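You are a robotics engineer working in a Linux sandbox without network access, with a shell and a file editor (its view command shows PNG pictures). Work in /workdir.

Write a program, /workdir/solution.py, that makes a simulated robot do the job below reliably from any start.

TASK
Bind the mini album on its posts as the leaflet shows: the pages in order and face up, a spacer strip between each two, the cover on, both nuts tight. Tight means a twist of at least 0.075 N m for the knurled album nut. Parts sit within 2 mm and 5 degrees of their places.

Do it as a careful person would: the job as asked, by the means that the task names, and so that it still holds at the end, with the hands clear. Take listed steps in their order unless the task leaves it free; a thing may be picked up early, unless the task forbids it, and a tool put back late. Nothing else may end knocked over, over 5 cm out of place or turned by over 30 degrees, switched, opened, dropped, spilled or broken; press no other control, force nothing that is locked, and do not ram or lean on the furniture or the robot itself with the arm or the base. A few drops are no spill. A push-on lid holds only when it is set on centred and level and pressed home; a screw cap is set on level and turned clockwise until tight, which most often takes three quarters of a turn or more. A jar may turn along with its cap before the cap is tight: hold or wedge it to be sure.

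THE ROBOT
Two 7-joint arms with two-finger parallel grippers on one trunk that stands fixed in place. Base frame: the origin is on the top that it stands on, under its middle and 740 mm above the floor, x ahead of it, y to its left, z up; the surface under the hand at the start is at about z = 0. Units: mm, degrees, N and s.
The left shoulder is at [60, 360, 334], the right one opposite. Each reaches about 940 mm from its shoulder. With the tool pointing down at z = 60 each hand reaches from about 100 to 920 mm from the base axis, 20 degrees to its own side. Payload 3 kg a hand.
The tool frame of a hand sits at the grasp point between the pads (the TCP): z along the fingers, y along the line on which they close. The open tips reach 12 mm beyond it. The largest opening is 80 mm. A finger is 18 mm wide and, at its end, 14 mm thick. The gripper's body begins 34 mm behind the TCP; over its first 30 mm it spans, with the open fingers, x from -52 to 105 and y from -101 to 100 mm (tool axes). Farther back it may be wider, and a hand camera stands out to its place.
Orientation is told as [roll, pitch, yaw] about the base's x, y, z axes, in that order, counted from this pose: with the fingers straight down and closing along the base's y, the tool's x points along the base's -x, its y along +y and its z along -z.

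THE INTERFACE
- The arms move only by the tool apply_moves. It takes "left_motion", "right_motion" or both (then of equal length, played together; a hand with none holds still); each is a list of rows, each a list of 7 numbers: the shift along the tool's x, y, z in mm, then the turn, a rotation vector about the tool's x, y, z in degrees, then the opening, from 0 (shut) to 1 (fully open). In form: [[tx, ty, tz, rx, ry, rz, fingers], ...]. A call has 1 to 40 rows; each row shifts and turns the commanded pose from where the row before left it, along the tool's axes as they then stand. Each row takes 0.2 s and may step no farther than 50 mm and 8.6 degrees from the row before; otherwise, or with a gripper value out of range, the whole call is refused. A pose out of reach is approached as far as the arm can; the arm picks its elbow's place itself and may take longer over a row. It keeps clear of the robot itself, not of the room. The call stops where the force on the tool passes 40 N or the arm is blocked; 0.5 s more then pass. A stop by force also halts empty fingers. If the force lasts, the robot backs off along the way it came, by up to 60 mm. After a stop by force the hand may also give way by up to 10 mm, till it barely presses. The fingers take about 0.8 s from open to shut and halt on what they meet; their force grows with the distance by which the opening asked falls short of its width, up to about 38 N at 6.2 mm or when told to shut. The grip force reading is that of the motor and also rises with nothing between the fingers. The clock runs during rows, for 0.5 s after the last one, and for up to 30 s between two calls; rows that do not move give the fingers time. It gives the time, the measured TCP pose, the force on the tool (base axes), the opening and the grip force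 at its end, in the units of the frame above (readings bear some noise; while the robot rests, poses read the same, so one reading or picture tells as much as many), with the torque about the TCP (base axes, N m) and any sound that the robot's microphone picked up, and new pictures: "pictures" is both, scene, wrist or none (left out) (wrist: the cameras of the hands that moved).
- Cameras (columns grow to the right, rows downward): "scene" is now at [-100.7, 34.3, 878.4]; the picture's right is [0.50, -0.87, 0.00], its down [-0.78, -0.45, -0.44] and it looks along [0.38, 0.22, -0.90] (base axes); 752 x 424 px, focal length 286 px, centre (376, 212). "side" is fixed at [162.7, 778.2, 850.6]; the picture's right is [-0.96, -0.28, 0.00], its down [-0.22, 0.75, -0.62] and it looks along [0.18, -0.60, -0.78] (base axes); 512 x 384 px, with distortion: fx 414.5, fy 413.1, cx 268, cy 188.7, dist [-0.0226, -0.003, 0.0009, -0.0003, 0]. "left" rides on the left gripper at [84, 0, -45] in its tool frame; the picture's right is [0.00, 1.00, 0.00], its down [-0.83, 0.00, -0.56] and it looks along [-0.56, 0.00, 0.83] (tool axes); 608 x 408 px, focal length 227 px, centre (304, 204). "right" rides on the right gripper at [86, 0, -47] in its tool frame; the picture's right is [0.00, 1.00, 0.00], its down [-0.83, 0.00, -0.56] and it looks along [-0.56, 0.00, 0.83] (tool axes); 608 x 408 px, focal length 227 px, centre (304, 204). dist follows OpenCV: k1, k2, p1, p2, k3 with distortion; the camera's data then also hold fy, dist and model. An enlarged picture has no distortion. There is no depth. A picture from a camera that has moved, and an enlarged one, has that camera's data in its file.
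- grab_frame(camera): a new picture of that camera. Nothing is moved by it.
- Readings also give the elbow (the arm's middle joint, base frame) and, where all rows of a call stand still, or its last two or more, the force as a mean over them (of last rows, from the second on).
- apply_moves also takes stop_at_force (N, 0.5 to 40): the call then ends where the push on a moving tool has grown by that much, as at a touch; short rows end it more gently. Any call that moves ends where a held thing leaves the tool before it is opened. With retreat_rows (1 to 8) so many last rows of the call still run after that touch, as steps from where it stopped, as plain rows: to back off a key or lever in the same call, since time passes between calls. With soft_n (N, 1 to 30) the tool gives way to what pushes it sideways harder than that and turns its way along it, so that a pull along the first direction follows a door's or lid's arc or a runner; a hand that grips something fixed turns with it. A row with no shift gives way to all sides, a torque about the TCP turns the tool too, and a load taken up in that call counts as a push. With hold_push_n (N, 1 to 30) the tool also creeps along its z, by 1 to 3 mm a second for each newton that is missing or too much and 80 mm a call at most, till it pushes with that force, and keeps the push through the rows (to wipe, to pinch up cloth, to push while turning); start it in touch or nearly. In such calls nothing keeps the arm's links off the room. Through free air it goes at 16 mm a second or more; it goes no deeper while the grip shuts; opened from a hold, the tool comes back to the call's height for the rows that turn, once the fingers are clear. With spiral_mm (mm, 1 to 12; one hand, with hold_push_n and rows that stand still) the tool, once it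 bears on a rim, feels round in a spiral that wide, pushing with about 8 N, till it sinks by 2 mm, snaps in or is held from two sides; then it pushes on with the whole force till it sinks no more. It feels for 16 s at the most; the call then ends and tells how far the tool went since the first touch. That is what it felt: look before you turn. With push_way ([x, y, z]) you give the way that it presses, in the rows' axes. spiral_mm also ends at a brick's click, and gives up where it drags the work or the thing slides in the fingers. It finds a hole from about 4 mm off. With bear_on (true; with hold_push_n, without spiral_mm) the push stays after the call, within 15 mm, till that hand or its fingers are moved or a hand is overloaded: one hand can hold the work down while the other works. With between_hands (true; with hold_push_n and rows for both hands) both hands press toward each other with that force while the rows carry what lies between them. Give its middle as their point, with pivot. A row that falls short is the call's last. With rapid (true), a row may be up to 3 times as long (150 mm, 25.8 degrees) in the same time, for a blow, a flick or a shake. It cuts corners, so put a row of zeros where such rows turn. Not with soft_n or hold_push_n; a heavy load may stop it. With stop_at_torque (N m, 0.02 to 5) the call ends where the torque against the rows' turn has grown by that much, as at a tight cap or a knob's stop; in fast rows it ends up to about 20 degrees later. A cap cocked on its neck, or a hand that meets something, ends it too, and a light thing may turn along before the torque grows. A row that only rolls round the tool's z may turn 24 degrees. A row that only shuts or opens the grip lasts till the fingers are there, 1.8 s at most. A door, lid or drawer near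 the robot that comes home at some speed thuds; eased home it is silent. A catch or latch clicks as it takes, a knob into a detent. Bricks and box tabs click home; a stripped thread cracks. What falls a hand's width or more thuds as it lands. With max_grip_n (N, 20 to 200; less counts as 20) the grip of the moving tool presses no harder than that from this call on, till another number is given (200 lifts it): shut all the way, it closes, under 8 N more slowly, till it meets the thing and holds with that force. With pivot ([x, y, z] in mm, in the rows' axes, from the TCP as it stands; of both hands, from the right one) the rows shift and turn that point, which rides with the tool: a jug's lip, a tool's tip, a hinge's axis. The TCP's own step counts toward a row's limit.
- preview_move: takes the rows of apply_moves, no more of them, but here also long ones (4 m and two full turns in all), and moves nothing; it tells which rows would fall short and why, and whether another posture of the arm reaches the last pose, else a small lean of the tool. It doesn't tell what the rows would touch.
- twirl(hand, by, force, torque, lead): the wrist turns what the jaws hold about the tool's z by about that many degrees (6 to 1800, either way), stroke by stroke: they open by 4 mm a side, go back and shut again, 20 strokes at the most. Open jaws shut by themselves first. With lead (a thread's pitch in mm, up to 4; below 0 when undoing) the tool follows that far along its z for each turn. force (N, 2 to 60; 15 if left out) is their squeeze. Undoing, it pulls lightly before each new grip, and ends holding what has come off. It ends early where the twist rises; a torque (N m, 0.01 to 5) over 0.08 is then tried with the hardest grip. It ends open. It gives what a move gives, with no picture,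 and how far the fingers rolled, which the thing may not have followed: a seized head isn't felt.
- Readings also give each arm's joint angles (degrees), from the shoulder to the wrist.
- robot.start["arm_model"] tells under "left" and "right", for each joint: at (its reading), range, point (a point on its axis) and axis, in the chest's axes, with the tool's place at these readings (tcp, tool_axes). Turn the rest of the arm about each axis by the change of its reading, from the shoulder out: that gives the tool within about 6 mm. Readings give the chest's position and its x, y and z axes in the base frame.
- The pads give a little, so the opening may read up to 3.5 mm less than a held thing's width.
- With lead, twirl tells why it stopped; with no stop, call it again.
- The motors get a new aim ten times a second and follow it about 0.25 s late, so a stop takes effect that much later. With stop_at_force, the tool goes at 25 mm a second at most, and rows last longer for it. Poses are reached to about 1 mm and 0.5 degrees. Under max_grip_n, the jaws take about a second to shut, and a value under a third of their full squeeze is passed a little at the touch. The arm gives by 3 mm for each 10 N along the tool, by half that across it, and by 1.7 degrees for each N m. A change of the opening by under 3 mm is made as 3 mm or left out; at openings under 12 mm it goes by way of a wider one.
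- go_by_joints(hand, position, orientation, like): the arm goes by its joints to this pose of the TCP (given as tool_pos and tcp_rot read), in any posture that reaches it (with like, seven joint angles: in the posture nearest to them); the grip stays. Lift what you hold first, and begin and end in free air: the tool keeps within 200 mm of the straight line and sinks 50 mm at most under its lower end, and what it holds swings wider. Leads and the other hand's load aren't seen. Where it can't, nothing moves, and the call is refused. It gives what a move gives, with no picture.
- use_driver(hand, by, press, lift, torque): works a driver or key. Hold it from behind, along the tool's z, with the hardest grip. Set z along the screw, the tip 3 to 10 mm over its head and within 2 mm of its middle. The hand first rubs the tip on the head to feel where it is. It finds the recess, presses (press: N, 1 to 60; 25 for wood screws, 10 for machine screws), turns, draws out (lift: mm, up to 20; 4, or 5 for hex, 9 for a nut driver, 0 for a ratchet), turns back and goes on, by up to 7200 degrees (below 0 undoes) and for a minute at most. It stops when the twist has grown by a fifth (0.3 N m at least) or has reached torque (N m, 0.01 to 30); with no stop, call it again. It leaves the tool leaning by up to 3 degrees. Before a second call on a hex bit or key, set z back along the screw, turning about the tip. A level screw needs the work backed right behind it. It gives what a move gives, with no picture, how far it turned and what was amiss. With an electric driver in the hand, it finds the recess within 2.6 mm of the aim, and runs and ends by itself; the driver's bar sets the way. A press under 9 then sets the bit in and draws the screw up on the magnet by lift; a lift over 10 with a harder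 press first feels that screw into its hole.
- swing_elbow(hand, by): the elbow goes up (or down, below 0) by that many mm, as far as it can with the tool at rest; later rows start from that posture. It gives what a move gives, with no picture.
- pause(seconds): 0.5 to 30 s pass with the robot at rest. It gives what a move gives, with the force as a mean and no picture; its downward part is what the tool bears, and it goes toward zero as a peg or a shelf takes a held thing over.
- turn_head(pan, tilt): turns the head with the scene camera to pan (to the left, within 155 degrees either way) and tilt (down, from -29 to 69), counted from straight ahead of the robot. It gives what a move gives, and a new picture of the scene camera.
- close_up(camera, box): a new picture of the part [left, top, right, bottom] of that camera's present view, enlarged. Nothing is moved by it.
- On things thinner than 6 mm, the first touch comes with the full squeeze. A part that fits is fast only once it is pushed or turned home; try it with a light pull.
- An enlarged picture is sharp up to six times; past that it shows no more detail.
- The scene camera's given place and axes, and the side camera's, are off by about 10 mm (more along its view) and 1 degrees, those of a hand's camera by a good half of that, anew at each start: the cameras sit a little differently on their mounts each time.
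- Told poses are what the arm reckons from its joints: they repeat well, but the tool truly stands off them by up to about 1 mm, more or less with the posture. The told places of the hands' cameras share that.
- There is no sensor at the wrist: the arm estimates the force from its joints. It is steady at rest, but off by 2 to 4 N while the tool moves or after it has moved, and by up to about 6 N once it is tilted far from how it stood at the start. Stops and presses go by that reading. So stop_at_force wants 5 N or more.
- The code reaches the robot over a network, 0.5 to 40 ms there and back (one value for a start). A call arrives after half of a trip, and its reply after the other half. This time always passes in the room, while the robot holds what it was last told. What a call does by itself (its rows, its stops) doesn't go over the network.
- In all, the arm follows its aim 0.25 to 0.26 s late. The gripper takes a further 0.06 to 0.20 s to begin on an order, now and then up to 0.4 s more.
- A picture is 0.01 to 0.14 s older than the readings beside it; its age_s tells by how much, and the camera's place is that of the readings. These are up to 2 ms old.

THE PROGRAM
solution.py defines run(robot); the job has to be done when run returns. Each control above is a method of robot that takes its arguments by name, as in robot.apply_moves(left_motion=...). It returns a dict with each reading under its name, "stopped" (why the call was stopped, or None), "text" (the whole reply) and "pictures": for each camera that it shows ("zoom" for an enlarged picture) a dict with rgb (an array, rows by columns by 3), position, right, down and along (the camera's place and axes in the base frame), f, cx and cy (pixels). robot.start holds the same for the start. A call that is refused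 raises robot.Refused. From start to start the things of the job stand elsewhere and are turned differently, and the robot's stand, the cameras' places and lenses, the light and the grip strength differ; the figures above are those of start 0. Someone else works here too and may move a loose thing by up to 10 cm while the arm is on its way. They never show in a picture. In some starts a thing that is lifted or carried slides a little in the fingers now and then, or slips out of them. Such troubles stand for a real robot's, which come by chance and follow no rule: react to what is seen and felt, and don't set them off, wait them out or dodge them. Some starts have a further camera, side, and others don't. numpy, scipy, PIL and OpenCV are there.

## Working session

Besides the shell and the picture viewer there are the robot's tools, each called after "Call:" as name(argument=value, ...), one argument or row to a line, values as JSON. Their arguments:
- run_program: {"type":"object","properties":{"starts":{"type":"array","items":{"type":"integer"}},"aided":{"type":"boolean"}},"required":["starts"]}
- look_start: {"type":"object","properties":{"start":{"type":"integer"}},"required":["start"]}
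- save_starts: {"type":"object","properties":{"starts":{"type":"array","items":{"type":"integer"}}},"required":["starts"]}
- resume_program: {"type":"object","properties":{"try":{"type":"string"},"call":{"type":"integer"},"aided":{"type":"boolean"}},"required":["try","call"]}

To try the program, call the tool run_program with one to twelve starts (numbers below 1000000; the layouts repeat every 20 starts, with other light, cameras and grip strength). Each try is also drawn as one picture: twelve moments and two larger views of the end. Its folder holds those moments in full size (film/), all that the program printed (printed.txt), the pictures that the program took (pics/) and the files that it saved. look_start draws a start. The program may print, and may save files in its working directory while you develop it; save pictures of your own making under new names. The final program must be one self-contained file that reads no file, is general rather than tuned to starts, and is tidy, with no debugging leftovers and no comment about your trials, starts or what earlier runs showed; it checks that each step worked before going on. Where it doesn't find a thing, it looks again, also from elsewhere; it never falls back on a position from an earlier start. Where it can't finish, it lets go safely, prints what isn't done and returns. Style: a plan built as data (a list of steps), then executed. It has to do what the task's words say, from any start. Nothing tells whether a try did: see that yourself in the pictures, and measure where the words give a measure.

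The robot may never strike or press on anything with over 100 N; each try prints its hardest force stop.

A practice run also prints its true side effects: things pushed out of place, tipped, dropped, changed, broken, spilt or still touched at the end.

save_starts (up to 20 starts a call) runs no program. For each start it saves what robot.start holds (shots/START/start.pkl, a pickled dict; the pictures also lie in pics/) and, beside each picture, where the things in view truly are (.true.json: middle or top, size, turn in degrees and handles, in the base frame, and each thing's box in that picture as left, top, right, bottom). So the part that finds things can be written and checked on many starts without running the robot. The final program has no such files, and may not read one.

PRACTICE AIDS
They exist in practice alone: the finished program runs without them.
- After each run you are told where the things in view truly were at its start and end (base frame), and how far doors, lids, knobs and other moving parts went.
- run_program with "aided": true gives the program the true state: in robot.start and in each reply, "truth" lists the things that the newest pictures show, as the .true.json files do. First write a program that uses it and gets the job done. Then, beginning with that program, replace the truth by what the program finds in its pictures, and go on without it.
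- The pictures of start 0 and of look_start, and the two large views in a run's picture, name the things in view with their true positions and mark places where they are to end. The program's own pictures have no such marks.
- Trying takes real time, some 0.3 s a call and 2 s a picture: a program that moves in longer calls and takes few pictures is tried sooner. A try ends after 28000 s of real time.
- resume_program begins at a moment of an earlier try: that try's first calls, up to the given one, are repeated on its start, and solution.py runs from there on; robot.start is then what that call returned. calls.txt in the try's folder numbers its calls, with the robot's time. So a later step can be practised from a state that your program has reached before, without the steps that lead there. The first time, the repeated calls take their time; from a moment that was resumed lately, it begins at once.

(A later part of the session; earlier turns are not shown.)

View /workdir/runs/053_start41012/film.png

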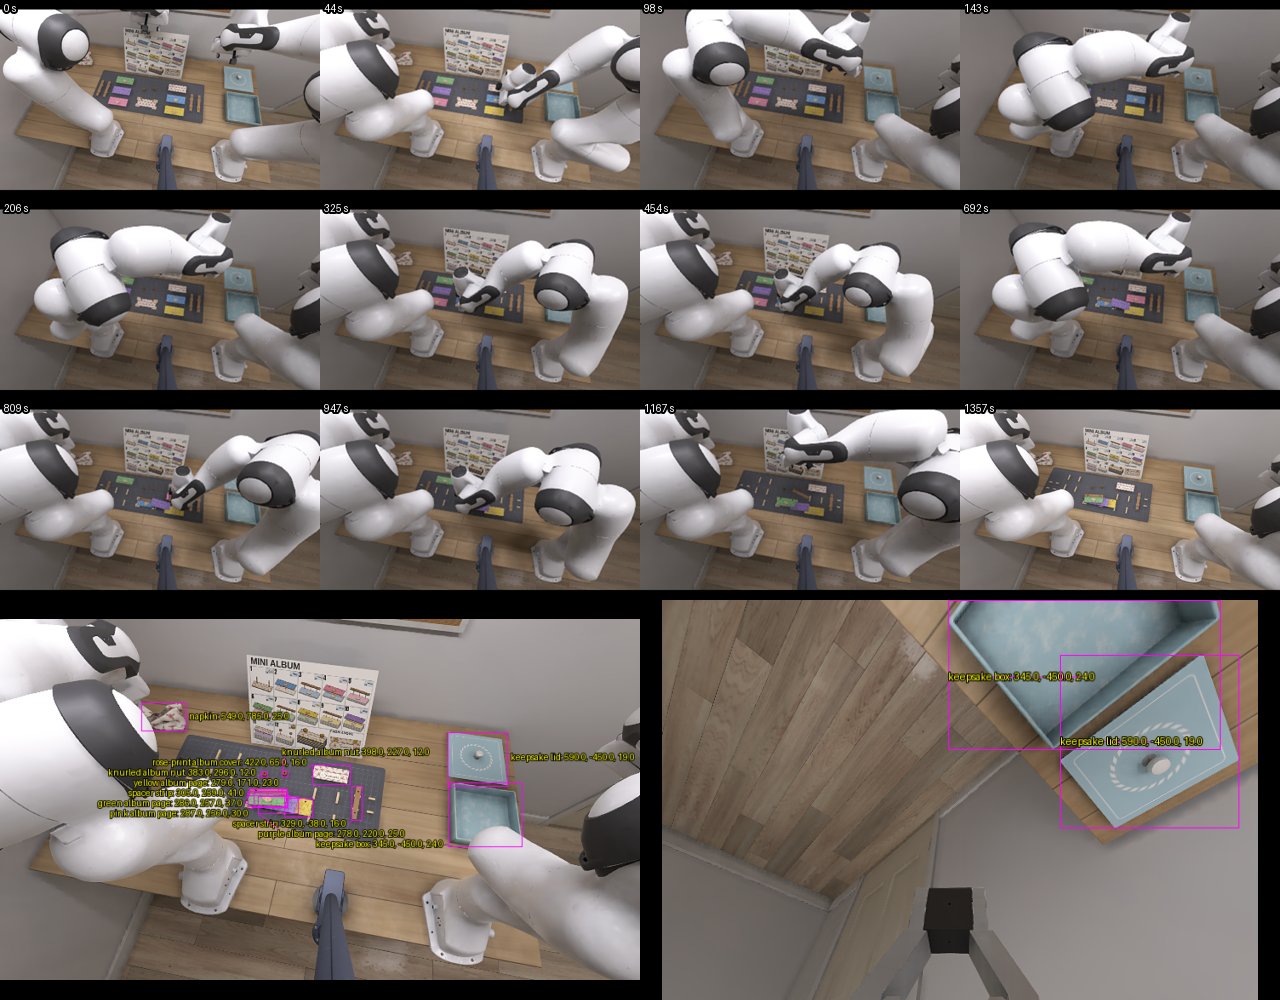

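```bash
cd /workdir && cat dev/lastdrop.py; grep -v "    view\|drawn\|  gap\|by joints" runs/053_start41000/log.txt | cut -c1-190 | sed -n '/Step 7/,$p' | head -120
```

```text
import sys, re
for s in sys.argv[2:]:
    L = open(f'/workdir/runs/{sys.argv[1]}_start{s}/log.txt').read().split('\n')
    i = max(k for k, l in enumerate(L) if 'INJECT drop' in l or 'LOST' in l)
    print('==', s); n = 0
    for l in L[i:]:
        if re.search('INJECT|LOST|fell to|close |grip overlap|pull|drawn|choice', l):
            if 'choice' in l: last = l.split('[')[0].strip()[7:]; continue
            if 'drawn' in l: d = l.split()[-1]; continue
            print(l.strip()[:95] + (f' {last} {d}' if 'overlap' in l else '')); n += 1
            if n > 7: break
Step 7: put on page 1   [214s]
  t 179 169
  choice ('right', True, 0.0, 7.5, 0.0, 90.0, 0.0) [56.5, 28.6, 6.6, 117.2, -5.6, 34.6, -23.8]
  look blue [339.5 -19.7 17.3] h-0.0 t0.2  TRUE [340.0, -20.0, 18.0] y-90.0 t0 z[14.0, 21.0]
  choice ('right', True, 0.0, 7.5, 0.0, 90.0, 0.0) [43.9, 11.2, 6.3, 148.9, -3.5, 19.6, -36.4]
  close blue [339.4 -19.6 17.0] h-0.0 t0.4 s 0.99  TRUE [340.0, -20.0, 18.0] y-90.0 t0 z[14.0, 21.0]
  grip overlap 4.6 width 52.9 hand [339.6 -18.9 24.4] h89.8 t0.3
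  INJECT drop blue at 48 of 260
  fell to [320.2 -2.2 17.6] h0.7 t0.9  TRUE [321.0, -3.0, 18.0] y-89.0 t0 z[14.0, 21.0]
  top blue s 0.82 off [ 0.03 -0.09 -3.58] tilt 0.4  TRUE [321.0, -3.0, 18.0] y-89.0 t0 z[14.0, 21.0]
  Trying again: INJ blue   [240s]
  choice ('right', True, 0.0, 7.5, 0.0, 90.0, 0.0) [52.9, 29.2, 10.0, 117.2, -8.9, 34.3, -21.0]
  look blue [320.7 -2.1 17.2] h0.7 t0.2  TRUE [321.0, -3.0, 18.0] y-89.0 t0 z[14.0, 21.0]
  choice ('right', True, 0.0, 7.5, 0.0, 90.0, 0.0) [41.9, 12.0, 10.9, 147.9, -6.8, 20.5, -31.7]
  close blue [320.9 -2.2 16.8] h0.7 t0.2 s 0.94  TRUE [321.0, -3.0, 18.0] y-89.0 t0 z[14.0, 21.0]
    stopped right [321.4 -1.6 29.1] h90.6 t0.4 w 67.9: stopped in row 5 (right hand): the force on the tool changed by as much as was asked; the commanded pose now l
    stopped right [321.2 -1.8 29.1] h90.6 t0.2 w 67.8: stopped in row 2 (right hand): the force on the tool changed by as much as was asked; the commanded pose now l
  grip overlap -0.3 width 67.8 hand [321.2 -1.8 29.1] h90.6 t0.2
  Trying again: the fingers did not get hold of the blue   [257s]
  again 2 s 0.83 moved [-0.1  0.1 -0.5 -0.   0.   0. ]
  posts [297.8 170.6 11.2] h-0.0 t0.0 s 0.80  TRUE [280.0, 170.0, 30.0] y-90.0 t0 z[6.0, 53.0]
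  choice ('right', True, -15.0, 7.5, 0.0, 90.0, 0.0) [51.6, 29.4, 11.3, 117.0, -10.1, 34.7, -20.0]
  look blue [320.8 -2.5 17.0] h0.7 t0.1  TRUE [321.0, -3.0, 18.0] y-89.0 t0 z[14.0, 21.0]
  choice ('right', True, -15.0, 7.5, 0.0, 90.0, 0.0) [41.0, 11.0, 10.5, 150.3, -6.6, 18.7, -33.4]
  close blue [320.8 -2.3 16.9] h0.7 t0.1 s 1.00  TRUE [321.0, -3.0, 18.0] y-89.0 t0 z[14.0, 21.0]
    stopped right [321.1 -18.0 29.4] h90.4 t0.1 w 67.9: stopped in row 5 (right hand): the force on the tool changed by as much as was asked; the commanded pose now l
    stopped right [321.0 -17.9 29.1] h90.5 t0.1 w 67.9: stopped in row 2 (right hand): the force on the tool changed by as much as was asked; the commanded pose now l
  grip overlap -0.2 width 67.9 hand [321.0 -17.9 29.1] h90.5 t0.1
  Trying again: the fingers did not get hold of the blue   [276s]
  again 2 s 0.85 moved [ 0.1 -0.2 -0.2 -0.   0.1  0. ]
  posts [297.8 170.5 11.2] h0.0 t0.0 s 0.84  TRUE [280.0, 170.0, 30.0] y-90.0 t0 z[6.0, 53.0]
  look blue [320.8 -2.3 17.1] h0.7 t0.1  TRUE [321.0, -3.0, 18.0] y-89.0 t0 z[14.0, 21.0]
    stopped right [321.0 -5.6 33.3] h90.0 t0.3 w 0.0: stopped in row 16 (right hand): the force on the tool changed by as much as was asked; the commanded pose now 
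  pull blue from [320.8 -2.5 17.0] h0.7 t0.1 by [  0. -44.   0.] hand [321.0 -5.6 33.3] h90.0 t0.3 right
  pulled hand [320.6 -48.7 33.3] h90.0 t0.2 F [1.2, 2.7, 3.6]
  fell to [320.3 -38.5 17.5] h1.3 t1.1  TRUE [321.0, -39.0, 18.0] y-89.0 t0 z[14.0, 21.0]
  Trying again: no grip fits the blue where it lies   [319s]
  again 2 s 0.83 moved [ 0.2 -0.4 -0.2 -0.   0.  -0. ]
  posts [297.9 170.3 11.2] h0.0 t0.0 s 0.83  TRUE [280.0, 170.0, 30.0] y-90.0 t0 z[6.0, 53.0]
  choice ('right', True, 0.0, 7.5, 0.0, 90.0, 0.0) [44.8, 30.3, 18.2, 116.7, -15.8, 35.4, -16.3]
  look blue [320.7 -38.2 17.1] h1.3 t0.2  TRUE [321.0, -39.0, 18.0] y-89.0 t0 z[14.0, 21.0]
  choice ('right', True, 0.0, 7.5, 0.0, 90.0, 0.0) [28.3, 9.5, 20.5, 153.1, -10.6, 18.3, -33.1]
  close blue [320.8 -38.2 17.1] h1.3 t0.1 s 0.99  TRUE [321.0, -39.0, 18.0] y-89.0 t0 z[14.0, 21.0]
    stopped right [321.3 -38.1 29.2] h91.1 t0.1 w 67.7: stopped in row 5 (right hand): the force on the tool changed by as much as was asked; the commanded pose now l
    stopped right [321.1 -38.0 28.9] h91.1 t0.3 w 67.7: stopped in row 2 (right hand): the force on the tool changed by as much as was asked; the commanded pose now l
  grip overlap 0.2 width 67.7 hand [321.1 -38.0 28.9] h91.1 t0.3
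  Trying again: the fingers did not get hold of the blue   [340s]
  again 2 s 0.82 moved [-0.1  0.1 -0.4  0.   0.  -0. ]
  posts [297.9 170.6 11.2] h0.1 t0.0 s 0.82  TRUE [280.0, 170.0, 30.0] y-90.0 t0 z[6.0, 53.0]
  choice ('right', True, -15.0, 7.5, 0.0, 90.0, 0.0) [42.1, 30.8, 20.9, 116.8, -18.3, 35.3, -14.6]
  look blue [320.8 -38.2 17.2] h1.4 t0.2  TRUE [321.0, -39.0, 18.0] y-89.0 t0 z[14.0, 21.0]
  choice ('right', True, 15.0, 7.5, 0.0, 90.0, 0.0) [23.1, 8.3, 24.0, 155.0, -11.1, 17.9, -34.1]
  look blue [320.8 -38.4 17.3] h1.4 t0.2  TRUE [321.0, -39.0, 18.0] y-89.0 t0 z[14.0, 21.0]
  close blue [320.9 -38.1 16.9] h1.3 t0.3 s 1.00  TRUE [321.0, -39.0, 18.0] y-89.0 t0 z[14.0, 21.0]
    stopped right [320.9 -23.1 29.2] h91.5 t0.1 w 67.7: stopped in row 5 (right hand): the force on the tool changed by as much as was asked; the commanded pose now l
    stopped right [320.8 -23.0 29.1] h91.5 t0.1 w 67.7: stopped in row 2 (right hand): the force on the tool changed by as much as was asked; the commanded pose now l
  grip overlap -0.2 width 67.7 hand [320.8 -23.0 29.1] h91.5 t0.1
  Trying again: the fingers did not get hold of the blue   [363s]
  again 2 s 0.83 moved [ 0.2 -0.4 -0.2 -0.   0.  -0. ]
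  posts [298.0 170.3 11.2] h-0.0 t0.0 s 0.84  TRUE [280.0, 170.0, 30.0] y-90.0 t0 z[6.0, 53.0]
  look blue [320.8 -38.1 17.2] h1.3 t0.2  TRUE [321.0, -39.0, 18.0] y-89.0 t0 z[14.0, 21.0]
    stopped right [320.6 -41.3 33.3] h91.3 t0.1 w 0.0: stopped in row 16 (right hand): the force on the tool changed by as much as was asked; the commanded pose now 
  pull blue from [320.8 -38.4 17.3] h1.4 t0.2 by [  1. -44.   0.] hand [320.6 -41.3 33.3] h91.3 t0.1 right
  pulled hand [321.7 -83.6 33.1] h91.3 t0.1 F [-1.5, 4.7, 5.4]
  fell to [320.8 -76.0 16.2] h0.8 t2.8  TRUE [322.0, -77.0, 18.0] y-89.0 t0 z[14.0, 21.0]
  Trying again: no grip fits the blue where it lies   [406s]
  again 2 s 0.82 moved [-0.1 -0.2 -0.2 -0.1  0.   0. ]
  posts [297.8 170.3 11.2] h-0.0 t0.0 s 0.80  TRUE [280.0, 170.0, 30.0] y-90.0 t0 z[6.0, 53.0]
  choice ('right', True, 0.0, 7.5, 0.0, 90.0, 0.0) [31.6, 33.4, 31.5, 116.5, -28.3, 37.1, -8.2]
  look blue [321.6 -73.7 16.4] h0.8 t1.6  TRUE [322.0, -77.0, 18.0] y-89.0 t0 z[14.0, 21.0]
  choice ('right', True, -15.0, 7.5, 0.0, 90.0, 0.0) [9.9, 7.3, 33.3, 158.3, -23.7, 15.3, -25.3]
  look blue [321.5 -72.4 16.5] h1.1 t2.2  TRUE [322.0, -77.0, 18.0] y-89.0 t0 z[14.0, 21.0]
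  close blue [321.7 -73.2 16.7] h0.8 t1.7 s 0.51  TRUE [322.0, -77.0, 18.0] y-89.0 t0 z[14.0, 21.0]
  grip overlap 4.3 width 52.9 hand [322.4 -87.8 24.5] h90.8 t0.4
  INJECT drop blue at 234 of 294
  fell to [263.7 124.2 14.2] h-0.2 t0.9  TRUE [265.0, 124.0, 15.0] y-90.0 t0 z[11.0, 18.0]
  top blue s 0.58 off [ 0.13 -0.03 -3.26] tilt 0.2  TRUE [265.0, 124.0, 15.0] y-90.0 t0 z[11.0, 18.0]
  Trying again: INJ blue   [450s]
  choice ('right', True, -28.0, 7.5, 0.0, 90.0, 0.0) [30.2, 34.2, 33.1, 116.0, -29.7, 38.2, -7.4]
  look blue [264.2 124.6 14.1] h-0.3 t0.2  TRUE [265.0, 124.0, 15.0] y-90.0 t0 z[11.0, 18.0]
  choice ('right', True, -28.0, 7.5, 0.0, 90.0, 0.0) [27.3, 23.6, 35.3, 135.8, -29.6, 27.8, -3.1]
  close blue [264.2 124.7 13.9] h-0.3 t0.1 s 0.97  TRUE [265.0, 124.0, 15.0] y-90.0 t0 z[11.0, 18.0]
    stopped right [263.8 96.6 22.5] h90.0 t0.0 w 67.9: stopped in row 5 (right hand): the force on the tool changed by as much as was asked; the commanded pose now l
  grip overlap 3.4 width 52.9 hand [263.8 96.7 22.5] h90.0 t0.0
  held blue s 0.93 change [-0.56  0.42 -0.19 -0.1  -0.01 -0.67] at [279.4 170.6 66.1] h-0.7 t0.1  TRUE [280.0, 170.0, 67.0] y-91.0 t0 z[63.0, 71.0]
  held blue s 0.92 change [ 0.42 -0.3   0.18 -0.05 -0.01 -0.01] at [280.3 169.9 51.5] h0.3 t0.1  TRUE [281.0, 170.0, 52.0] y-90.0 t0 z[49.0, 56.0]
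  engaged [[1.2, -40.3, 37.4], [0.7, 39.7, 37.2]] F [-0.1, 0.8, 1.1]
    stopped right [278.7 142.5 23.1] h90.6 t0.3 w 52.9: stopped in row 13 (right hand): the force on the tool changed by as much as was asked; the commanded pose now 
  lowered gap 0.2 F [1.4, 1.9, 3.1]
  top blue s 0.94 off [-0.84 -0.39 -0.2 ] tilt 0.2  TRUE [279.0, 170.0, 15.0] y-90.0 t0 z[11.0, 18.0]
  posts [297.3 170.4 11.2] h-0.0 t0.0 s 0.86  TRUE [279.0, 170.0, 30.0] y-90.0 t0 z[6.0, 53.0]
Step 8: put on spacer 1   [495s]
  t 404 169
  choice ('right', True, 0.0, 6.5, 0.0, 90.0, 0.0) [30.8, 33.8, 32.4, 116.2, -28.8, 37.7, -8.0]
  look spacer [335.9 -142.7 12.7] h-90.0 t31.4  TRUE [335.0, -142.0, 13.0] y0.0 t35 z[6.0, 19.0]
  choice ('left', False, 0.0, 5.0, 0.0, 90.0, 0.0) [-44.2, -28.5, 0.2, 152.0, 0.0, 56.6, 0.9]
  look spacer [337.6 -141.9 13.6] h-90.0 t31.0  TRUE [335.0, -142.0, 13.0] y0.0 t35 z[6.0, 19.0]
  close spacer [336.4 -142.1 13.8] h-90.0 t33.6 s 0.93  TRUE [335.0, -142.0, 13.0] y0.0 t35 z[6.0, 19.0]
    stopped left [336.9 -143.2 29.9] h-0.1 t0.6 w 31.6: stopped in row 1 (left hand): the force on the tool passed its limit at 41 N (the readings are from after the 
    stopped left [336.8 -143.1 30.1] h-0.1 t0.4 w 31.8: stopped in row 2 (left hand): the force on the tool changed by as much as was asked; the commanded pose now li
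    stopped left [336.9 -143.3 30.1] h-0.1 t0.4 w 31.7: stopped in row 2 (left hand): the force on the tool changed by as much as was asked; the commanded pose now li
  grip overlap -9.0 width 31.7 hand [336.9 -143.3 30.1] h-0.1 t0.4
  Trying again: the fingers did not get hold of the spacer   [542s]
  again 2 s 0.95 moved [-0.3 -0.7 -0.4 -0.   0.  -0.1]
  posts [297.3 170.4 11.2] h-0.0 t0.0 s 0.86  TRUE [279.0, 170.0, 30.0] y-90.0 t0 z[6.0, 53.0]
  choice ('left', False, -9.0, 5.0, 0.0, 90.0, 0.0) [-44.0, -28.6, -0.1, 152.2, 0.1, 56.4, 1.1]
  look spacer [337.8 -142.1 14.0] h-90.1 t32.0  TRUE [335.0, -142.0, 13.0] y0.0 t35 z[6.0, 19.0]
  choice ('left', False, 9.0, 5.0, 0.0, 90.0, 0.0) [-44.2, -28.6, 0.2, 152.2, 0.2, 56.5, 0.7]
  look spacer [337.1 -141.9 13.0] h-90.0 t29.9  TRUE [335.0, -142.0, 13.0] y0.0 t35 z[6.0, 19.0]
  close spacer [336.3 -142.1 14.4] h-90.1 t33.8 s 0.97  TRUE [335.0, -142.0, 13.0] y0.0 t35 z[6.0, 19.0]
    stopped left [346.3 -143.3 30.1] h0.2 t0.9 w 31.0: stopped in row 3 (left hand): the force on the tool passed its limit at 45 N (the readings are from after the 
    stopped left [346.3 -143.2 30.2] h0.2 t0.6 w 30.9: stopped in row 2 (left hand): the force on the tool changed by as much as was asked; the commanded pose now li
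  grip overlap -8.6 width 30.9 hand [346.3 -143.2 30.2] h0.2 t0.6
  Trying again: the fingers did not get hold of the spacer   [616s]
  again 2 s 0.95 moved [-0.4 -0.7 -0.4 -0.1  0.  -0. ]
  posts [297.3 170.4 11.2] h-0.0 t0.0 s 0.88  TRUE [279.0, 170.0, 30.0] y-90.0 t0 z[6.0, 53.0]
  choice ('left', False, -9.0, 5.0, 0.0, 90.0, 0.0) [-43.7, -28.6, -0.2, 152.3, -0.1, 56.3, 1.2]
  look spacer [337.6 -142.2 14.2] h-90.1 t31.9  TRUE [335.0, -142.0, 13.0] y0.0 t35 z[6.0, 19.0]
  choice ('left', False, -9.0, 5.0, 0.0, 90.0, 0.0) [-69.5, -40.9, 132.0, 119.7, 47.7, 40.8, 31.0]
  close spacer [336.1 -142.3 14.5] h-90.1 t34.1 s 0.96  TRUE [335.0, -142.0, 13.0] y0.0 t35 z[6.0, 19.0]
```

```bash
cd /workdir && for s in 41003 41005; do echo == $s; grep -v "    view\|  gap\|by joints" runs/053_start$s/log.txt | cut -c1-210 | sed -n '/Step 9/,$p' | head -60; done
```

```text
== 41003
Step 9: put on page 2   [380s]
  t 314 168
  choice ('right', False, 0.0, 11.0, 15.0, 0.0, 1.0) [53.5, 9.5, -0.2, 114.3, 0.0, 56.1, 8.4]
  look pink [255.5 361.3 17.4] h0.1 t0.4  TRUE [255.0, 360.0, 18.0] y-90.0 t0 z[14.0, 21.0]
  choice ('right', False, 0.0, 11.0, 15.0, 0.0, 1.0) [39.3, 70.3, 55.1, 67.7, -39.9, 68.3, 87.4]
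  close pink [255.5 361.4 17.5] h0.1 t0.1 s 0.78  TRUE [255.0, 360.0, 18.0] y-90.0 t0 z[14.0, 21.0]
    drawn d015
    stopped right [250.6 362.0 31.7] h0.3 t14.8 w 52.1: stopped in row 2 (right hand): the force on the tool changed by as much as was asked; the commanded pose now l
  grip overlap 2.9 width 27.6 hand [249.7 361.7 31.8] h0.3 t14.8
  INJECT drop pink at 179 of 418
    drawn d016
  fell to ?  TRUE [284.0, 215.0, 40.0] y-87.0 t56 z[10.0, 70.0]
  Trying again: INJ pink   [464s]
  seen pink: 
  seen pink: 
  seen pink: 
  seen pink: 
  seen pink: 
  seen pink: 
  seen pink: 
  seen pink: 
  seen pink: [280.5 151.6 4.2] h4.8 t27.1
  choice ('left', False, -15.0, 6.0, -10.0, 90.0, 0.0) [-35.5, -13.6, 5.1, 142.8, -11.6, 72.8, -25.2]
  Trying again: the pink is not where it was   [575s]
  again 2 s 0.55 moved [-0.1 -2.1  0.2 -0.   0.   0.6]
  seen pink: 
  seen pink: 
  seen pink: 
  seen pink: 
  seen pink: 
  seen pink: 
  seen pink: 
  seen pink: 
  seen pink: 
Stopped: no loose pink was found   [685s]
Not done: put on page 2; put on spacer 2; put on page 3; put on spacer 3; put on page 4; put on spacer 4; put on page 5; put on the cover; screw the first nut tight; screw the second nut tight; make sure the fi
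== 41005
Step 9: put on page 2   [416s]
  t 351 184
  choice ('right', False, -50.0, 6.0, 0.0, 90.0, 0.0) [55.1, 9.4, -1.9, 114.3, 0.5, 56.3, 8.1]
  look pink [255.1 359.2 17.4] h0.2 t0.2  TRUE [255.0, 360.0, 18.0] y-90.0 t0 z[14.0, 21.0]
  no way down [41.1, 52.4, 40.1, 90.2, -40.1, 52.4, 5.0]
  choice ('right', False, 0.0, 11.0, -15.0, 180.0, 1.0) [41.1, 52.4, 40.1, 90.2, -40.1, 52.4, 5.0]
  look pink [255.9 359.9 17.3] h0.2 t0.1  TRUE [255.0, 360.0, 18.0] y-90.0 t0 z[14.0, 21.0]
  close pink [255.9 360.0 17.4] h0.1 t0.1 s 0.95  TRUE [255.0, 360.0, 18.0] y-90.0 t0 z[14.0, 21.0]
    drawn d018
  grip overlap 3.5 width 27.5 hand [250.5 360.0 31.1] h179.9 t14.9
  held pink s 0.92 change [-0.51 -0.01 -0.11  0.02  0.18  0.2 ] at [339.1 -21.8 41.8] h0.3 t0.2  TRUE [339.0, -22.0, 42.0] y-90.0 t0 z[38.0, 46.0]
    drawn d019
    stopped right [335.4 -20.3 31.2] h179.9 t14.9 w 27.5: stopped in row 6 (right hand): the force on the tool changed by as much as was asked; the commanded pose now l
  choice ('right', True, 0.0, 7.5, 0.0, 90.0, 0.0) [5.9, 14.2, 50.1, 114.3, -12.7, 57.1, 16.9]
  look pink [340.5 -21.0 17.6] h-0.2 t0.3  TRUE [340.0, -20.0, 18.0] y-90.0 t0 z[14.0, 21.0]
  choice ('right', True, 0.0, 7.5, 0.0, 90.0, 0.0) [1.0, 17.3, 44.0, 147.0, -31.2, 23.4, -17.6]
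  close pink [340.6 -21.0 17.5] h-0.2 t0.3 s 1.00  TRUE [340.0, -20.0, 18.0] y-90.0 t0 z[14.0, 21.0]
    drawn d020
  grip overlap 5.0 width 52.7 hand [341.3 -20.5 24.6] h89.8 t0.4
  INJECT drop pink at 53 of 261
    drawn d021
  fell to [321.8 -2.2 18.3] h0.0 t1.7  TRUE [322.0, -2.0, 18.0] y-90.0 t0 z[14.0, 21.0]
  top pink s 0.67 off [-0.14 -1.28 -2.18] tilt 1.8  TRUE [322.0, -2.0, 18.0] y-90.0 t0 z[14.0, 21.0]
    drawn d022
  Trying again: INJ pink   [539s]
  choice ('right', True, 0.0, 7.5, 0.0, 90.0, 0.0) [21.4, 38.4, 42.4, 114.9, -38.9, 41.7, -2.0]
  look pink [322.0 -2.5 17.5] h0.2 t0.3  TRUE [322.0, -2.0, 18.0] y-90.0 t0 z[14.0, 21.0]
  choice ('right', True, 0.0, 7.5, 0.0, 90.0, 0.0) [-1.1, 19.7, 48.9, 146.0, -36.4, 25.3, -10.4]
  close pink [322.0 -2.3 17.5] h0.2 t0.3 s 1.00  TRUE [322.0, -2.0, 18.0] y-90.0 t0 z[14.0, 21.0]
    drawn d023
    stopped right [321.4 -2.4 29.2] h90.4 t0.1 w 67.7: stopped in row 5 (right hand): the force on the tool changed by as much as was asked; the commanded pose now l
    stopped right [321.8 -2.1 29.2] h90.6 t0.2 w 67.7: stopped in row 2 (right hand): the force on the tool changed by as much as was asked; the commanded pose now l
  grip overlap 0.3 width 67.7 hand [321.8 -2.1 29.2] h90.6 t0.2
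  Trying again: the fingers did not get hold of the pink   [555s]
  again 2 s 0.89 moved [-0.4 -0.3  0.3 -0.1  0.   0.1]
  posts [298.5 169.9 11.3] h0.2 t0.0 s 0.84  TRUE [280.0, 170.0, 30.0] y-90.0 t0 z[6.0, 53.0]
  choice ('right', True, -15.0, 7.5, 0.0, 90.0, 0.0) [21.7, 38.3, 42.1, 115.0, -38.8, 41.7, -2.1]
  look pink [322.1 -2.1 17.4] h0.2 t0.3  TRUE [322.0, -2.0, 18.0] y-90.0 t0 z[14.0, 21.0]
  choice ('right', True, -15.0, 7.5, 0.0, 90.0, 0.0) [-1.7, 17.5, 48.2, 148.3, -34.2, 23.7, -13.1]
  close pink [322.1 -2.1 17.4] h0.2 t0.2 s 1.00  TRUE [322.0, -2.0, 18.0] y-90.0 t0 z[14.0, 21.0]
    drawn d024
    stopped right [322.4 -17.6 28.8] h89.9 t0.4 w 67.7: stopped in row 5 (right hand): the force on the tool changed by as much as was asked; the commanded pose now l
    stopped right [322.3 -17.3 29.0] h90.3 t0.0 w 67.7: stopped in row 2 (right hand): the force on the tool changed by as much as was asked; the commanded pose now l
  grip overlap 0.4 width 67.7 hand [322.3 -17.3 29.0] h90.3 t0.0
  Trying again: the fingers did not get hold of the pink   [580s]
  again 2 s 0.80 moved [-0.1 -0.5  0.5 -0.1  0.   0.1]
  posts [298.5 169.5 11.3] h0.1 t0.0 s 0.84  TRUE [280.0, 170.0, 30.0] y-90.0 t0 z[6.0, 53.0]
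  choice ('left', False, 0.0, 11.0, 15.0, 0.0, 1.0) [-43.7, -28.7, -0.3, 152.3, 0.0, 56.1, 1.0]
  look pink [321.3 -3.3 16.8] h-0.2 t0.4  TRUE [322.0, -2.0, 18.0] y-90.0 t0 z[14.0, 21.0]
  choice ('left', False, 0.0, 11.0, 15.0, 0.0, 1.0) [9.6, 18.2, 40.2, 141.8, -1.1, 34.0, 50.3]
  close pink [321.2 -3.3 16.8] h-0.1 t0.5 s 0.64  TRUE [322.0, -2.0, 18.0] y-90.0 t0 z[14.0, 21.0]
    drawn d025
    stopped left [315.9 -4.6 31.1] h-0.0 t15.2 w 52.0: stopped in row 5 (left hand): the force on the tool changed by as much as was asked; the commanded pose now li
  grip overlap 2.8 width 27.0 hand [315.3 -3.9 31.4] h-0.1 t15.0
  held pink s 0.81 change [-0.5  -1.72  0.34 -0.14 -0.18  0.37] at [257.2 353.9 43.0] h25.4 t0.4  TRUE [258.0, 356.0, 44.0] y-65.0 t0 z[40.0, 48.0]
    drawn d026
    stopped left [249.9 354.5 31.5] h24.7 t15.3 w 27.0: stopped in row 7 (left hand): the force on the tool changed by as much as was asked; the commanded pose now li
    short left [248.5 354.1 115.8] h24.7 t14.7 of [249.9 354.7 176.3] h24.7 t15.2 ', tilt: [31.3, 64.0]'
    short left [249.3 354.6 117.0] h24.7 t14.7 of [288.5 354.1 176.3] h24.7 t14.7 ', tilt: [31.3, 64.0]'
    short left [249.6 354.3 117.8] h24.8 t14.7 of [289.3 354.6 176.3] h24.7 t14.7 ', tilt: [31.3, 64.0]'
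```

```bash
cd /workdir && grep -v "    view\|  gap\|by joints" runs/053_start41006/log.txt | cut -c1-170 | sed -n '/Step 18/,$p' | head -36;  echo; grep -v "    view\|  gap\|by joints" runs/053_start41018/log.txt | cut -c1-170 | sed -n '/Step 13/,/Step 15/p' | head -50
```

```text
Step 18: screw the second nut tight   [1824s]
  t 1359 1180
  seen nut: [295.0 234.0 12.9] h0.0 t0.4
  look nut [297.4 233.0 18.6] h-0.0 t0.2  TRUE [295.0, 233.0, 12.0] y-90.0 t180 z[6.0, 18.0]
    stopped right [298.2 235.3 18.7] h-179.9 t0.1 w 0.0: stopped in row 20 (right hand): the force on the tool changed by as much as was asked; the commanded pose now 
  pull nut from [295.0 234.0 18.1] h0.0 t0.4 by [44.  0.  0.] hand [298.2 235.3 18.7] h-179.9 t0.1 right
  pulled hand [298.2 235.3 18.7] h-179.9 t0.1 F [1.0, -1.1, 2.9]
    drawn d083
  fell to [343.8 262.2 6.1] h0.0 t0.5  TRUE [342.0, 260.0, 12.0] y-96.0 t180 z[6.0, 18.0]
  Trying again: no grip fits the nut where it lies   [1861s]
  again 2 s 0.81 moved [ 0.  -0.1  0.6  0.   0.1 -0.8]
  posts [248.3 272.3 11.1] h-0.8 t0.0 s 0.52  TRUE [230.0, 271.0, 30.0] y-90.0 t0 z[6.0, 53.0]
  choice ('right', True, 0.0, 4.0, 0.0, 135.0, 0.0) [48.9, 42.2, 24.7, 98.0, -23.6, 44.8, -5.1]
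  look nut [343.4 259.4 17.8] h-0.0 t0.6  TRUE [342.0, 260.0, 12.0] y-96.0 t180 z[6.0, 18.0]
  choice ('right', True, 0.0, 4.0, 0.0, 135.0, 0.0) [38.9, 47.4, 31.3, 93.6, -31.2, 47.9, -51.7]
  close nut [344.6 258.5 19.0] h-0.0 t0.8 s 0.28  TRUE [342.0, 260.0, 12.0] y-96.0 t180 z[6.0, 18.0]
    drawn d084
  Trying again: the nut has moved   [1875s]
  again 2 s 0.81 moved [0.6 0.3 0.5 0.1 0.1 0.1]
  posts [248.5 272.8 11.1] h-0.8 t0.0 s 0.55  TRUE [230.0, 271.0, 30.0] y-90.0 t0 z[6.0, 53.0]
  choice ('right', True, 0.0, 4.0, 0.0, 135.0, 0.0) [49.3, 42.1, 24.3, 98.2, -23.2, 44.6, -4.6]
  look nut [347.2 255.8 31.7] h-0.0 t0.8  TRUE [342.0, 260.0, 12.0] y-96.0 t180 z[6.0, 18.0]
  choice ('right', True, 0.0, 4.0, 0.0, 135.0, 0.0) [38.9, 46.9, 31.1, 94.3, -30.9, 47.7, -51.8]
  close nut [349.2 254.0 33.4] h-0.0 t0.8 s 0.33  TRUE [342.0, 260.0, 12.0] y-96.0 t180 z[6.0, 18.0]
    drawn d085
  Trying again: the nut has moved   [1887s]
  again 2 s 0.82 moved [ 0.2 -0.2  0.9  0.   0.1  0. ]
  posts [248.7 272.1 11.1] h-0.1 t0.0 s 0.54  TRUE [230.0, 271.0, 30.0] y-90.0 t0 z[6.0, 53.0]
  choice ('right', True, 0.0, 4.0, 0.0, 90.0, 0.0) [49.2, 42.1, 24.2, 98.2, -22.8, 44.6, -4.8]
  look nut [342.6 260.0 17.1] h0.0 t0.0  TRUE [342.0, 260.0, 12.0] y-96.0 t180 z[6.0, 18.0]
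  choice ('right', True, 0.0, 4.0, 0.0, 90.0, 0.0) [44.6, 42.7, 23.6, 95.5, -22.4, 46.5, -11.8]
  close nut [342.7 257.5 19.4] h0.0 t0.4 s 0.31  TRUE [342.0, 260.0, 12.0] y-96.0 t180 z[6.0, 18.0]
    drawn d086
  Trying again: the nut has moved   [1899s]
  again 2 s 0.81 moved [ 0.   0.5  0.6  0.1  0.1 -0.6]
  posts [248.7 272.7 11.1] h-0.2 t0.0 s 0.53  TRUE [230.0, 271.0, 30.0] y-90.0 t0 z[6.0, 53.0]

Step 13: put on page 4   [1009s]
  t 858 774
  choice ('right', True, 0.0, 7.5, 0.0, 90.0, 0.0) [60.7, 32.6, 8.7, 110.9, -7.5, 37.0, -16.1]
  look yellow [210.4 29.8 17.6] h-2.0 t0.2  TRUE [210.0, 29.0, 18.0] y-92.0 t0 z[14.0, 21.0]
  choice ('right', True, 0.0, 7.5, 0.0, 90.0, 0.0) [56.6, 8.9, 11.9, 152.6, -5.6, 19.1, -15.9]
  close yellow [210.3 29.9 17.4] h-2.0 t0.2 s 0.99  TRUE [210.0, 29.0, 18.0] y-92.0 t0 z[14.0, 21.0]
    drawn d049
  grip overlap 5.0 width 52.9 hand [210.7 30.3 24.4] h87.7 t0.3
  INJECT drop yellow at 159 of 230
    drawn d050
  fell to [212.9 157.6 31.2] h1.5 t20.3  TRUE [213.0, 157.0, 31.0] y-88.0 t20 z[6.0, 56.0]
  top yellow s 0.59 off [ 0.39 -0.11 -1.9 ] tilt 2.0  TRUE [213.0, 157.0, 31.0] y-88.0 t20 z[6.0, 56.0]
    drawn d051
  posts [248.3 221.6 11.1] h0.0 t0.0 s 0.73  TRUE [229.0, 221.0, 30.0] y-90.0 t0 z[6.0, 53.0]
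  top yellow s 0.57 off [ 0.16 -0.2  -1.8 ] tilt 1.9  TRUE [213.0, 157.0, 31.0] y-88.0 t20 z[6.0, 56.0]
    drawn d052
  posts [248.2 221.7 11.1] h0.0 t0.0 s 0.73  TRUE [229.0, 221.0, 30.0] y-90.0 t0 z[6.0, 53.0]
Step 14: put on spacer 4   [1044s]
  t 893 774
  seen spacer: [371.0 412.9 20.1] h-0.8 t1.4 | [249.9 217.2 57.1] h0.5 t12.7
  choice ('right', True, -43.0, 6.5, 0.0, 90.0, 0.0) [55.1, 18.3, 2.0, 98.0, 20.5, 78.5, 50.2]
  look spacer [371.5 411.6 19.0] h-0.1 t0.6  TRUE [371.0, 411.0, 16.0] y90.0 t0 z[14.0, 18.0]
  choice ('right', True, -43.0, 6.5, 0.0, 90.0, 0.0) [62.7, 66.7, 8.6, 48.8, -8.7, 64.9, -19.4]
  close spacer [371.6 411.9 18.7] h-0.1 t0.6 s 0.99  TRUE [371.0, 411.0, 16.0] y90.0 t0 z[14.0, 18.0]
    drawn d053
  grip overlap 4.1 width 16.2 hand [372.2 368.9 26.4] h89.9 t0.1
  held spacer s 0.62 change [-0.44  0.24  0.23  0.44 -0.04  0.73] at [247.5 222.6 67.7] h0.7 t0.3  TRUE [247.0, 222.0, 65.0] y91.0 t0 z[62.0, 67.0]
    drawn d054
  Trying again: the spacer can't be made out in the fingers   [1087s]
  held spacer s 0.66 change [-1.42 -7.58  4.94  5.08  0.47  1.8 ] at [287.3 23.8 48.2] h1.6 t5.3  TRUE [288.0, 31.0, 41.0] y90.0 t0 z[39.0, 43.0]
    drawn d055
    stopped right [290.0 -11.3 26.4] h89.8 t0.3 w 15.8: stopped in row 7 (right hand): the force on the tool changed by as much as was asked; the commanded pose now l
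  again 2 s 0.45 moved [ 0.4 -0.5 -0.1  0.   0.   0.2]
  choice ('right', True, 0.0, 6.5, 0.0, 90.0, 0.0) [58.1, 32.9, 11.5, 110.8, -10.3, 37.3, -13.7]
  look spacer [289.9 31.7 18.8] h0.1 t0.6  TRUE [290.0, 31.0, 16.0] y90.0 t0 z[14.0, 18.0]
  choice ('right', True, 0.0, 6.5, 0.0, 90.0, 0.0) [45.6, 13.4, 12.5, 145.8, -8.1, 21.3, -24.4]
  close spacer [290.0 31.8 18.7] h0.1 t0.6 s 1.00  TRUE [290.0, 31.0, 16.0] y90.0 t0 z[14.0, 18.0]
    drawn d056
  grip overlap 5.1 width 15.8 hand [289.7 31.7 25.6] h90.0 t0.3
  held spacer s 0.89 change [ 0.43 -0.12  0.37 -0.09  0.18  0.03] at [248.5 221.8 67.3] h0.1 t0.3  TRUE [248.0, 221.0, 65.0] y90.0 t0 z[63.0, 67.0]
    drawn d057
  held spacer s 0.77 change [ 0.33  0.04  0.43  0.04 -0.01 -0.  ] at [248.4 221.9 53.8] h0.1 t0.1  TRUE [248.0, 221.0, 51.0] y90.0 t0 z[49.0, 53.0]
    drawn d058
  engaged [[0.2, -39.8, 38.7], [0.1, 40.2, 38.7]] F [0.4, -0.5, 2.3]
    stopped right [248.0 221.9 48.0] h90.1 t0.4 w 15.8: stopped in row 6 (right hand): the force on the tool changed by as much as was asked; the commanded pose now l
  lowered gap 2.0 F [0.1, -1.9, 4.1]
  top spacer s 0.97 off [ 0.12 -0.77 -1.25] tilt 0.1  TRUE [248.0, 221.0, 35.0] y91.0 t0 z[32.0, 37.0]
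    drawn d059
  posts [248.4 221.1 11.1] h0.1 t0.0 s 0.79  TRUE [230.0, 221.0, 30.0] y-90.0 t0 z[6.0, 53.0]
Step 15: put on page 5   [1215s]
```

```bash
cd /workdir && for n in nut spacer; do echo $n; grep -h -A8 "INJECT drop $n\|LOST $n" runs/05[13]_start*/log.txt runs/04[0-9]_start*/log.txt 2>/dev/null | grep "fell to" | sed 's/.*TRUE/TRUE/' | grep -o " t[0-9]* " | sort | uniq -c | sort -k2.2n | tr '\n' ';'; echo; done;  echo pages; grep -h -A8 -E "(INJECT drop|LOST) (blue|pink|green|yellow|purple|cover)" runs/05[13]_start*/log.txt runs/04[0-9]_start*/log.txt | grep "fell to" | sed 's/.*TRUE/TRUE/' | grep -o " t[0-9]* " | sort | uniq -c | sort -k2.2n | tr '\n' ';' | tr -s ' '; echo; grep -h "LOST" runs/0[2-5]*_start*/log.txt | awk '{print $2}' | sort | uniq -c; ls runs | grep -c start
```

```text
nut
      1  t180 ;     10  t0 ;
spacer
      1  t17 ;      1  t18 ;      1  t22 ;      1  t23 ;      1  t24 ;      1  t25 ;      1  t7 ;      2  t2 ;      2  t3 ;      2  t4 ;      9  t0 ;
pages
 1 t1 ; 1 t10 ; 1 t11 ; 1 t12 ; 1 t14 ; 1 t16 ; 1 t17 ; 1 t18 ; 1 t20 ; 1 t27 ; 1 t4 ; 1 t56 ; 1 t9 ; 2 t13 ; 2 t19 ; 2 t2 ; 2 t5 ; 3 t3 ; 3 t6 ; 4 t7 ; 20 t0 ;
     10 blue
      2 cover
     10 green
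     26 nut
     13 pink
      4 purple
     40 spacer
      7 yellow
206
```

```bash
cd /workdir && for f in $(grep -l "LOST nut\|INJECT drop nut" runs/*_start*/log.txt); do grep -h -A7 "LOST nut\|INJECT drop nut at" $f | grep "LOST\|INJECT\|fell to" | cut -c1-130 | sed "s|^|$(basename $(dirname $f)) |"; done | head -90
```

```text
017_start28   LOST nut at [366.8 315.6 43.5] h0.0 t0.2 t 715.6
017_start28   fell to [367.1 315.7 13.3] h-0.0 t0.5  TRUE [367.0, 316.0, 12.0] y-114.0 t0 z[6.0, 18.0]
017_start28   LOST nut at [367.1 315.8 43.5] h-0.0 t0.4 t 734.6
017_start28   fell to [367.4 315.6 13.7] h-0.0 t0.5  TRUE [367.0, 316.0, 12.0] y-111.0 t0 z[6.0, 18.0]
021_start122   LOST nut at [347.4 129.7 70.0] h-17.8 t0.1 t 830.0
021_start122   fell to [348.8 128.0 13.2] h0.0 t0.5  TRUE [349.0, 128.0, 12.0] y-107.0 t0 z[6.0, 18.0]
021_start122   LOST nut at [305.7 170.3 74.2] h0.0 t0.1 t 1015.5
021_start122   fell to [299.1 126.5 44.8] h-0.0 t0.5  TRUE [298.0, 131.0, 57.0] y-64.0 t0 z[51.0, 63.0]
021_start122   fell to [300.1 131.2 40.7] h0.0 t0.0  TRUE [298.0, 131.0, 57.0] y-64.0 t0 z[51.0, 63.0]
021_start123   LOST nut at [312.8 131.2 73.9] h-36.9 t0.4 t 801.4
021_start123   fell to [346.1 132.3 14.9] h-0.0 t0.4  TRUE [347.0, 132.0, 12.0] y-52.0 t180 z[6.0, 18.0]
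021_start123   LOST nut at [368.6 220.4 43.7] h-0.0 t0.0 t 862.9
021_start123   fell to [373.2 222.9 14.7] h-0.0 t0.6  TRUE [373.0, 223.0, 12.0] y-72.0 t0 z[6.0, 18.0]
021_start126   LOST nut at [272.2 254.4 73.7] h-31.6 t0.4 t 822.0
021_start126   fell to [275.1 255.3 14.1] h0.0 t0.6  TRUE [274.0, 255.0, 12.0] y-122.0 t0 z[6.0, 18.0]
021_start126   LOST nut at [261.1 245.9 72.3] h49.9 t0.4 t 1183.7
021_start126   fell to [266.8 244.2 12.9] h0.0 t0.4  TRUE [248.0, 231.0, 57.0] y61.0 t0 z[51.0, 63.0]
021_start127   LOST nut at [350.4 138.3 70.4] h-16.9 t0.5 t 1124.4
021_start127   fell to [353.7 139.0 14.9] h-0.0 t0.5  TRUE [352.0, 139.0, 12.0] y-121.0 t0 z[6.0, 18.0]
021_start127   LOST nut at [303.5 189.2 73.1] h0.1 t0.4 t 1345.1
021_start127   fell to ?  TRUE [286.0, 201.0, 57.0] y-143.0 t0 z[51.0, 63.0]
021_start137   LOST nut at [297.6 228.1 72.1] h0.5 t0.4 t 1125.6
021_start137   fell to [303.6 232.9 15.9] h-0.0 t0.5  TRUE [302.0, 233.0, 12.0] y-89.0 t0 z[6.0, 18.0]
021_start139   LOST nut at [296.4 75.9 70.7] h0.0 t0.1 t 913.7
021_start139   fell to [298.8 77.0 13.7] h0.0 t0.5  TRUE [299.0, 78.0, 12.0] y-90.0 t0 z[6.0, 18.0]
021_start139   LOST nut at [289.1 62.5 70.4] h-24.1 t0.4 t 1178.9
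021_start139   fell to [289.1 61.4 14.4] h0.0 t0.6  TRUE [248.0, 30.0, 57.0] y-54.0 t0 z[51.0, 63.0]
022_start120   LOST nut at [346.0 130.1 71.0] h-18.6 t0.2 t 741.5
022_start120   fell to [351.7 132.5 14.0] h-0.0 t0.5  TRUE [351.0, 133.0, 12.0] y-106.0 t0 z[6.0, 18.0]
022_start120   LOST nut at [352.4 210.4 70.6] h-14.0 t0.2 t 951.6
022_start120   fell to [351.2 212.2 13.9] h-14.0 t0.5  TRUE [350.0, 212.0, 12.0] y121.0 t0 z[6.0, 18.0]
022_start121   LOST nut at [330.3 135.3 72.0] h-23.7 t0.2 t 849.6
022_start121   fell to [333.9 137.4 14.1] h-23.7 t0.5  TRUE [333.0, 138.0, 12.0] y-4.0 t0 z[6.0, 18.0]
022_start122   LOST nut at [333.9 130.5 70.8] h-25.3 t0.4 t 861.8
022_start122   fell to [330.9 130.4 13.4] h-25.3 t0.7  TRUE [331.0, 131.0, 12.0] y-116.0 t0 z[6.0, 18.0]
022_start122   LOST nut at [258.8 192.5 71.4] h48.7 t0.2 t 1053.5
022_start122   fell to [258.1 192.5 48.9] h48.7 t0.6  TRUE [257.0, 192.0, 52.0] y-12.0 t0 z[46.0, 58.0]
022_start125   LOST nut at [346.0 118.5 71.6] h-18.2 t0.2 t 792.2
022_start125   fell to [345.8 119.3 13.6] h-18.2 t0.6  TRUE [345.0, 120.0, 12.0] y-3.0 t0 z[6.0, 18.0]
022_start125   LOST nut at [374.1 120.2 46.2] h0.0 t0.3 t 848.0
022_start125   fell to [375.6 120.3 14.3] h0.0 t0.2  TRUE [374.0, 121.0, 12.0] y-7.0 t0 z[6.0, 18.0]
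022_start126   LOST nut at [280.4 262.7 71.8] h-27.4 t0.3 t 843.8
022_start126   fell to [280.8 264.3 13.7] h-27.4 t0.4  TRUE [280.0, 264.0, 12.0] y-118.0 t0 z[6.0, 18.0]
022_start126   LOST nut at [284.0 276.6 71.5] h14.2 t0.4 t 974.9
022_start126   fell to [286.2 275.1 13.5] h14.2 t0.9  TRUE [286.0, 275.0, 12.0] y-76.0 t0 z[6.0, 18.0]
022_start127   LOST nut at [330.9 134.5 72.0] h-27.0 t0.3 t 841.7
022_start127   fell to [333.6 135.6 15.6] h-27.0 t0.8  TRUE [332.0, 135.0, 12.0] y-132.0 t0 z[6.0, 18.0]
022_start127   LOST nut at [295.4 261.2 62.4] h-0.0 t0.2 t 949.1
022_start127   fell to [296.8 260.9 15.4] h-0.0 t0.5  TRUE [295.0, 261.0, 12.0] y-135.0 t0 z[6.0, 18.0]
022_start137   LOST nut at [276.7 188.7 71.9] h-50.1 t0.2 t 893.1
022_start137   fell to [279.6 189.7 16.0] h-50.1 t0.7  TRUE [279.0, 190.0, 12.0] y-69.0 t0 z[6.0, 18.0]
022_start137   LOST nut at [330.9 260.4 43.5] h0.0 t0.2 t 978.7
022_start137   fell to [332.3 262.0 16.0] h0.0 t0.4  TRUE [331.0, 262.0, 12.0] y-91.0 t0 z[6.0, 18.0]
022_start137   LOST nut at [286.1 261.2 72.8] h-0.1 t0.6 t 1004.2
022_start137   fell to [291.0 262.3 16.0] h-0.0 t0.5  TRUE [290.0, 262.0, 12.0] y-91.0 t0 z[6.0, 18.0]
048_start40006   LOST nut at [319.4 202.9 43.4] h0.0 t0.2 t 1121.9
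048_start40006   fell to [320.2 204.2 14.0] h0.0 t0.4
051_start41000   INJECT drop nut at 85 of 107
051_start41000   fell to [345.5 152.4 6.2] h-0.0 t0.4
051_start41000   INJECT drop nut at 69 of 114
051_start41000   fell to [398.9 166.7 15.0] h-0.0 t0.4
051_start41011   INJECT drop nut at 21 of 92
051_start41011   fell to [364.2 215.6 13.7] h0.0 t0.8
051_start41015   INJECT drop nut at 69 of 94
051_start41015   fell to [325.9 129.8 15.2] h-0.0 t0.9
051_start41015   INJECT drop nut at 117 of 168
051_start41015   fell to [345.4 182.0 16.0] h-0.0 t0.4
051_start41015   INJECT drop nut at 49 of 119
051_start41015   fell to [364.1 186.8 16.0] h-0.0 t0.5
053_start41006   INJECT drop nut at 40 of 106
053_start41006   fell to [317.9 232.5 13.7] h0.0 t0.5  TRUE [317.0, 231.0, 12.0] y-90.0 t0 z[6.0, 18.0]
053_start41006   INJECT drop nut at 78 of 93
053_start41006   fell to [296.0 233.3 11.8] h-0.0 t0.3  TRUE [295.0, 233.0, 12.0] y-90.0 t180 z[6.0, 18.0]
053_start41007   INJECT drop nut at 68 of 107
053_start41007   fell to [346.8 136.9 14.2] h0.0 t0.6  TRUE [347.0, 137.0, 12.0] y-105.0 t0 z[6.0, 18.0]
053_start41007   INJECT drop nut at 33 of 68
053_start41007   fell to [339.1 137.0 14.2] h-14.5 t0.1  TRUE [339.0, 137.0, 12.0] y-121.0 t0 z[6.0, 18.0]
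053_start41007   INJECT drop nut at 31 of 108
053_start41007   fell to [395.5 209.5 14.2] h-0.0 t0.5  TRUE [395.0, 210.0, 12.0] y-91.0 t0 z[6.0, 18.0]
053_start41017   INJECT drop nut at 43 of 90
053_start41017   fell to [291.7 193.9 15.5] h-0.0 t0.5  TRUE [292.0, 194.0, 12.0] y-24.0 t0 z[6.0, 18.0]
053_start41017   INJECT drop nut at 27 of 70
053_start41017   fell to [291.2 192.4 15.5] h-0.0 t0.5  TRUE [291.0, 193.0, 12.0] y-25.0 t0 z[6.0, 18.0]
053_start41017   INJECT drop nut at 45 of 105
053_start41017   fell to [312.0 259.8 15.0] h-0.1 t0.5  TRUE [312.0, 260.0, 12.0] y-90.0 t0 z[6.0, 18.0]
053_start41017   INJECT drop nut at 19 of 88
053_start41017   fell to [311.4 259.4 15.3] h-0.0 t0.3  TRUE [311.0, 260.0, 12.0] y-90.0 t0 z[6.0, 18.0]
053_start41019   INJECT drop nut at 28 of 139
053_start41019   fell to [330.6 110.1 13.3] h0.0 t0.5  TRUE [330.0, 110.0, 12.0] y-90.0 t0 z[6.0, 18.0]
053_start41019   INJECT drop nut at 53 of 176
```

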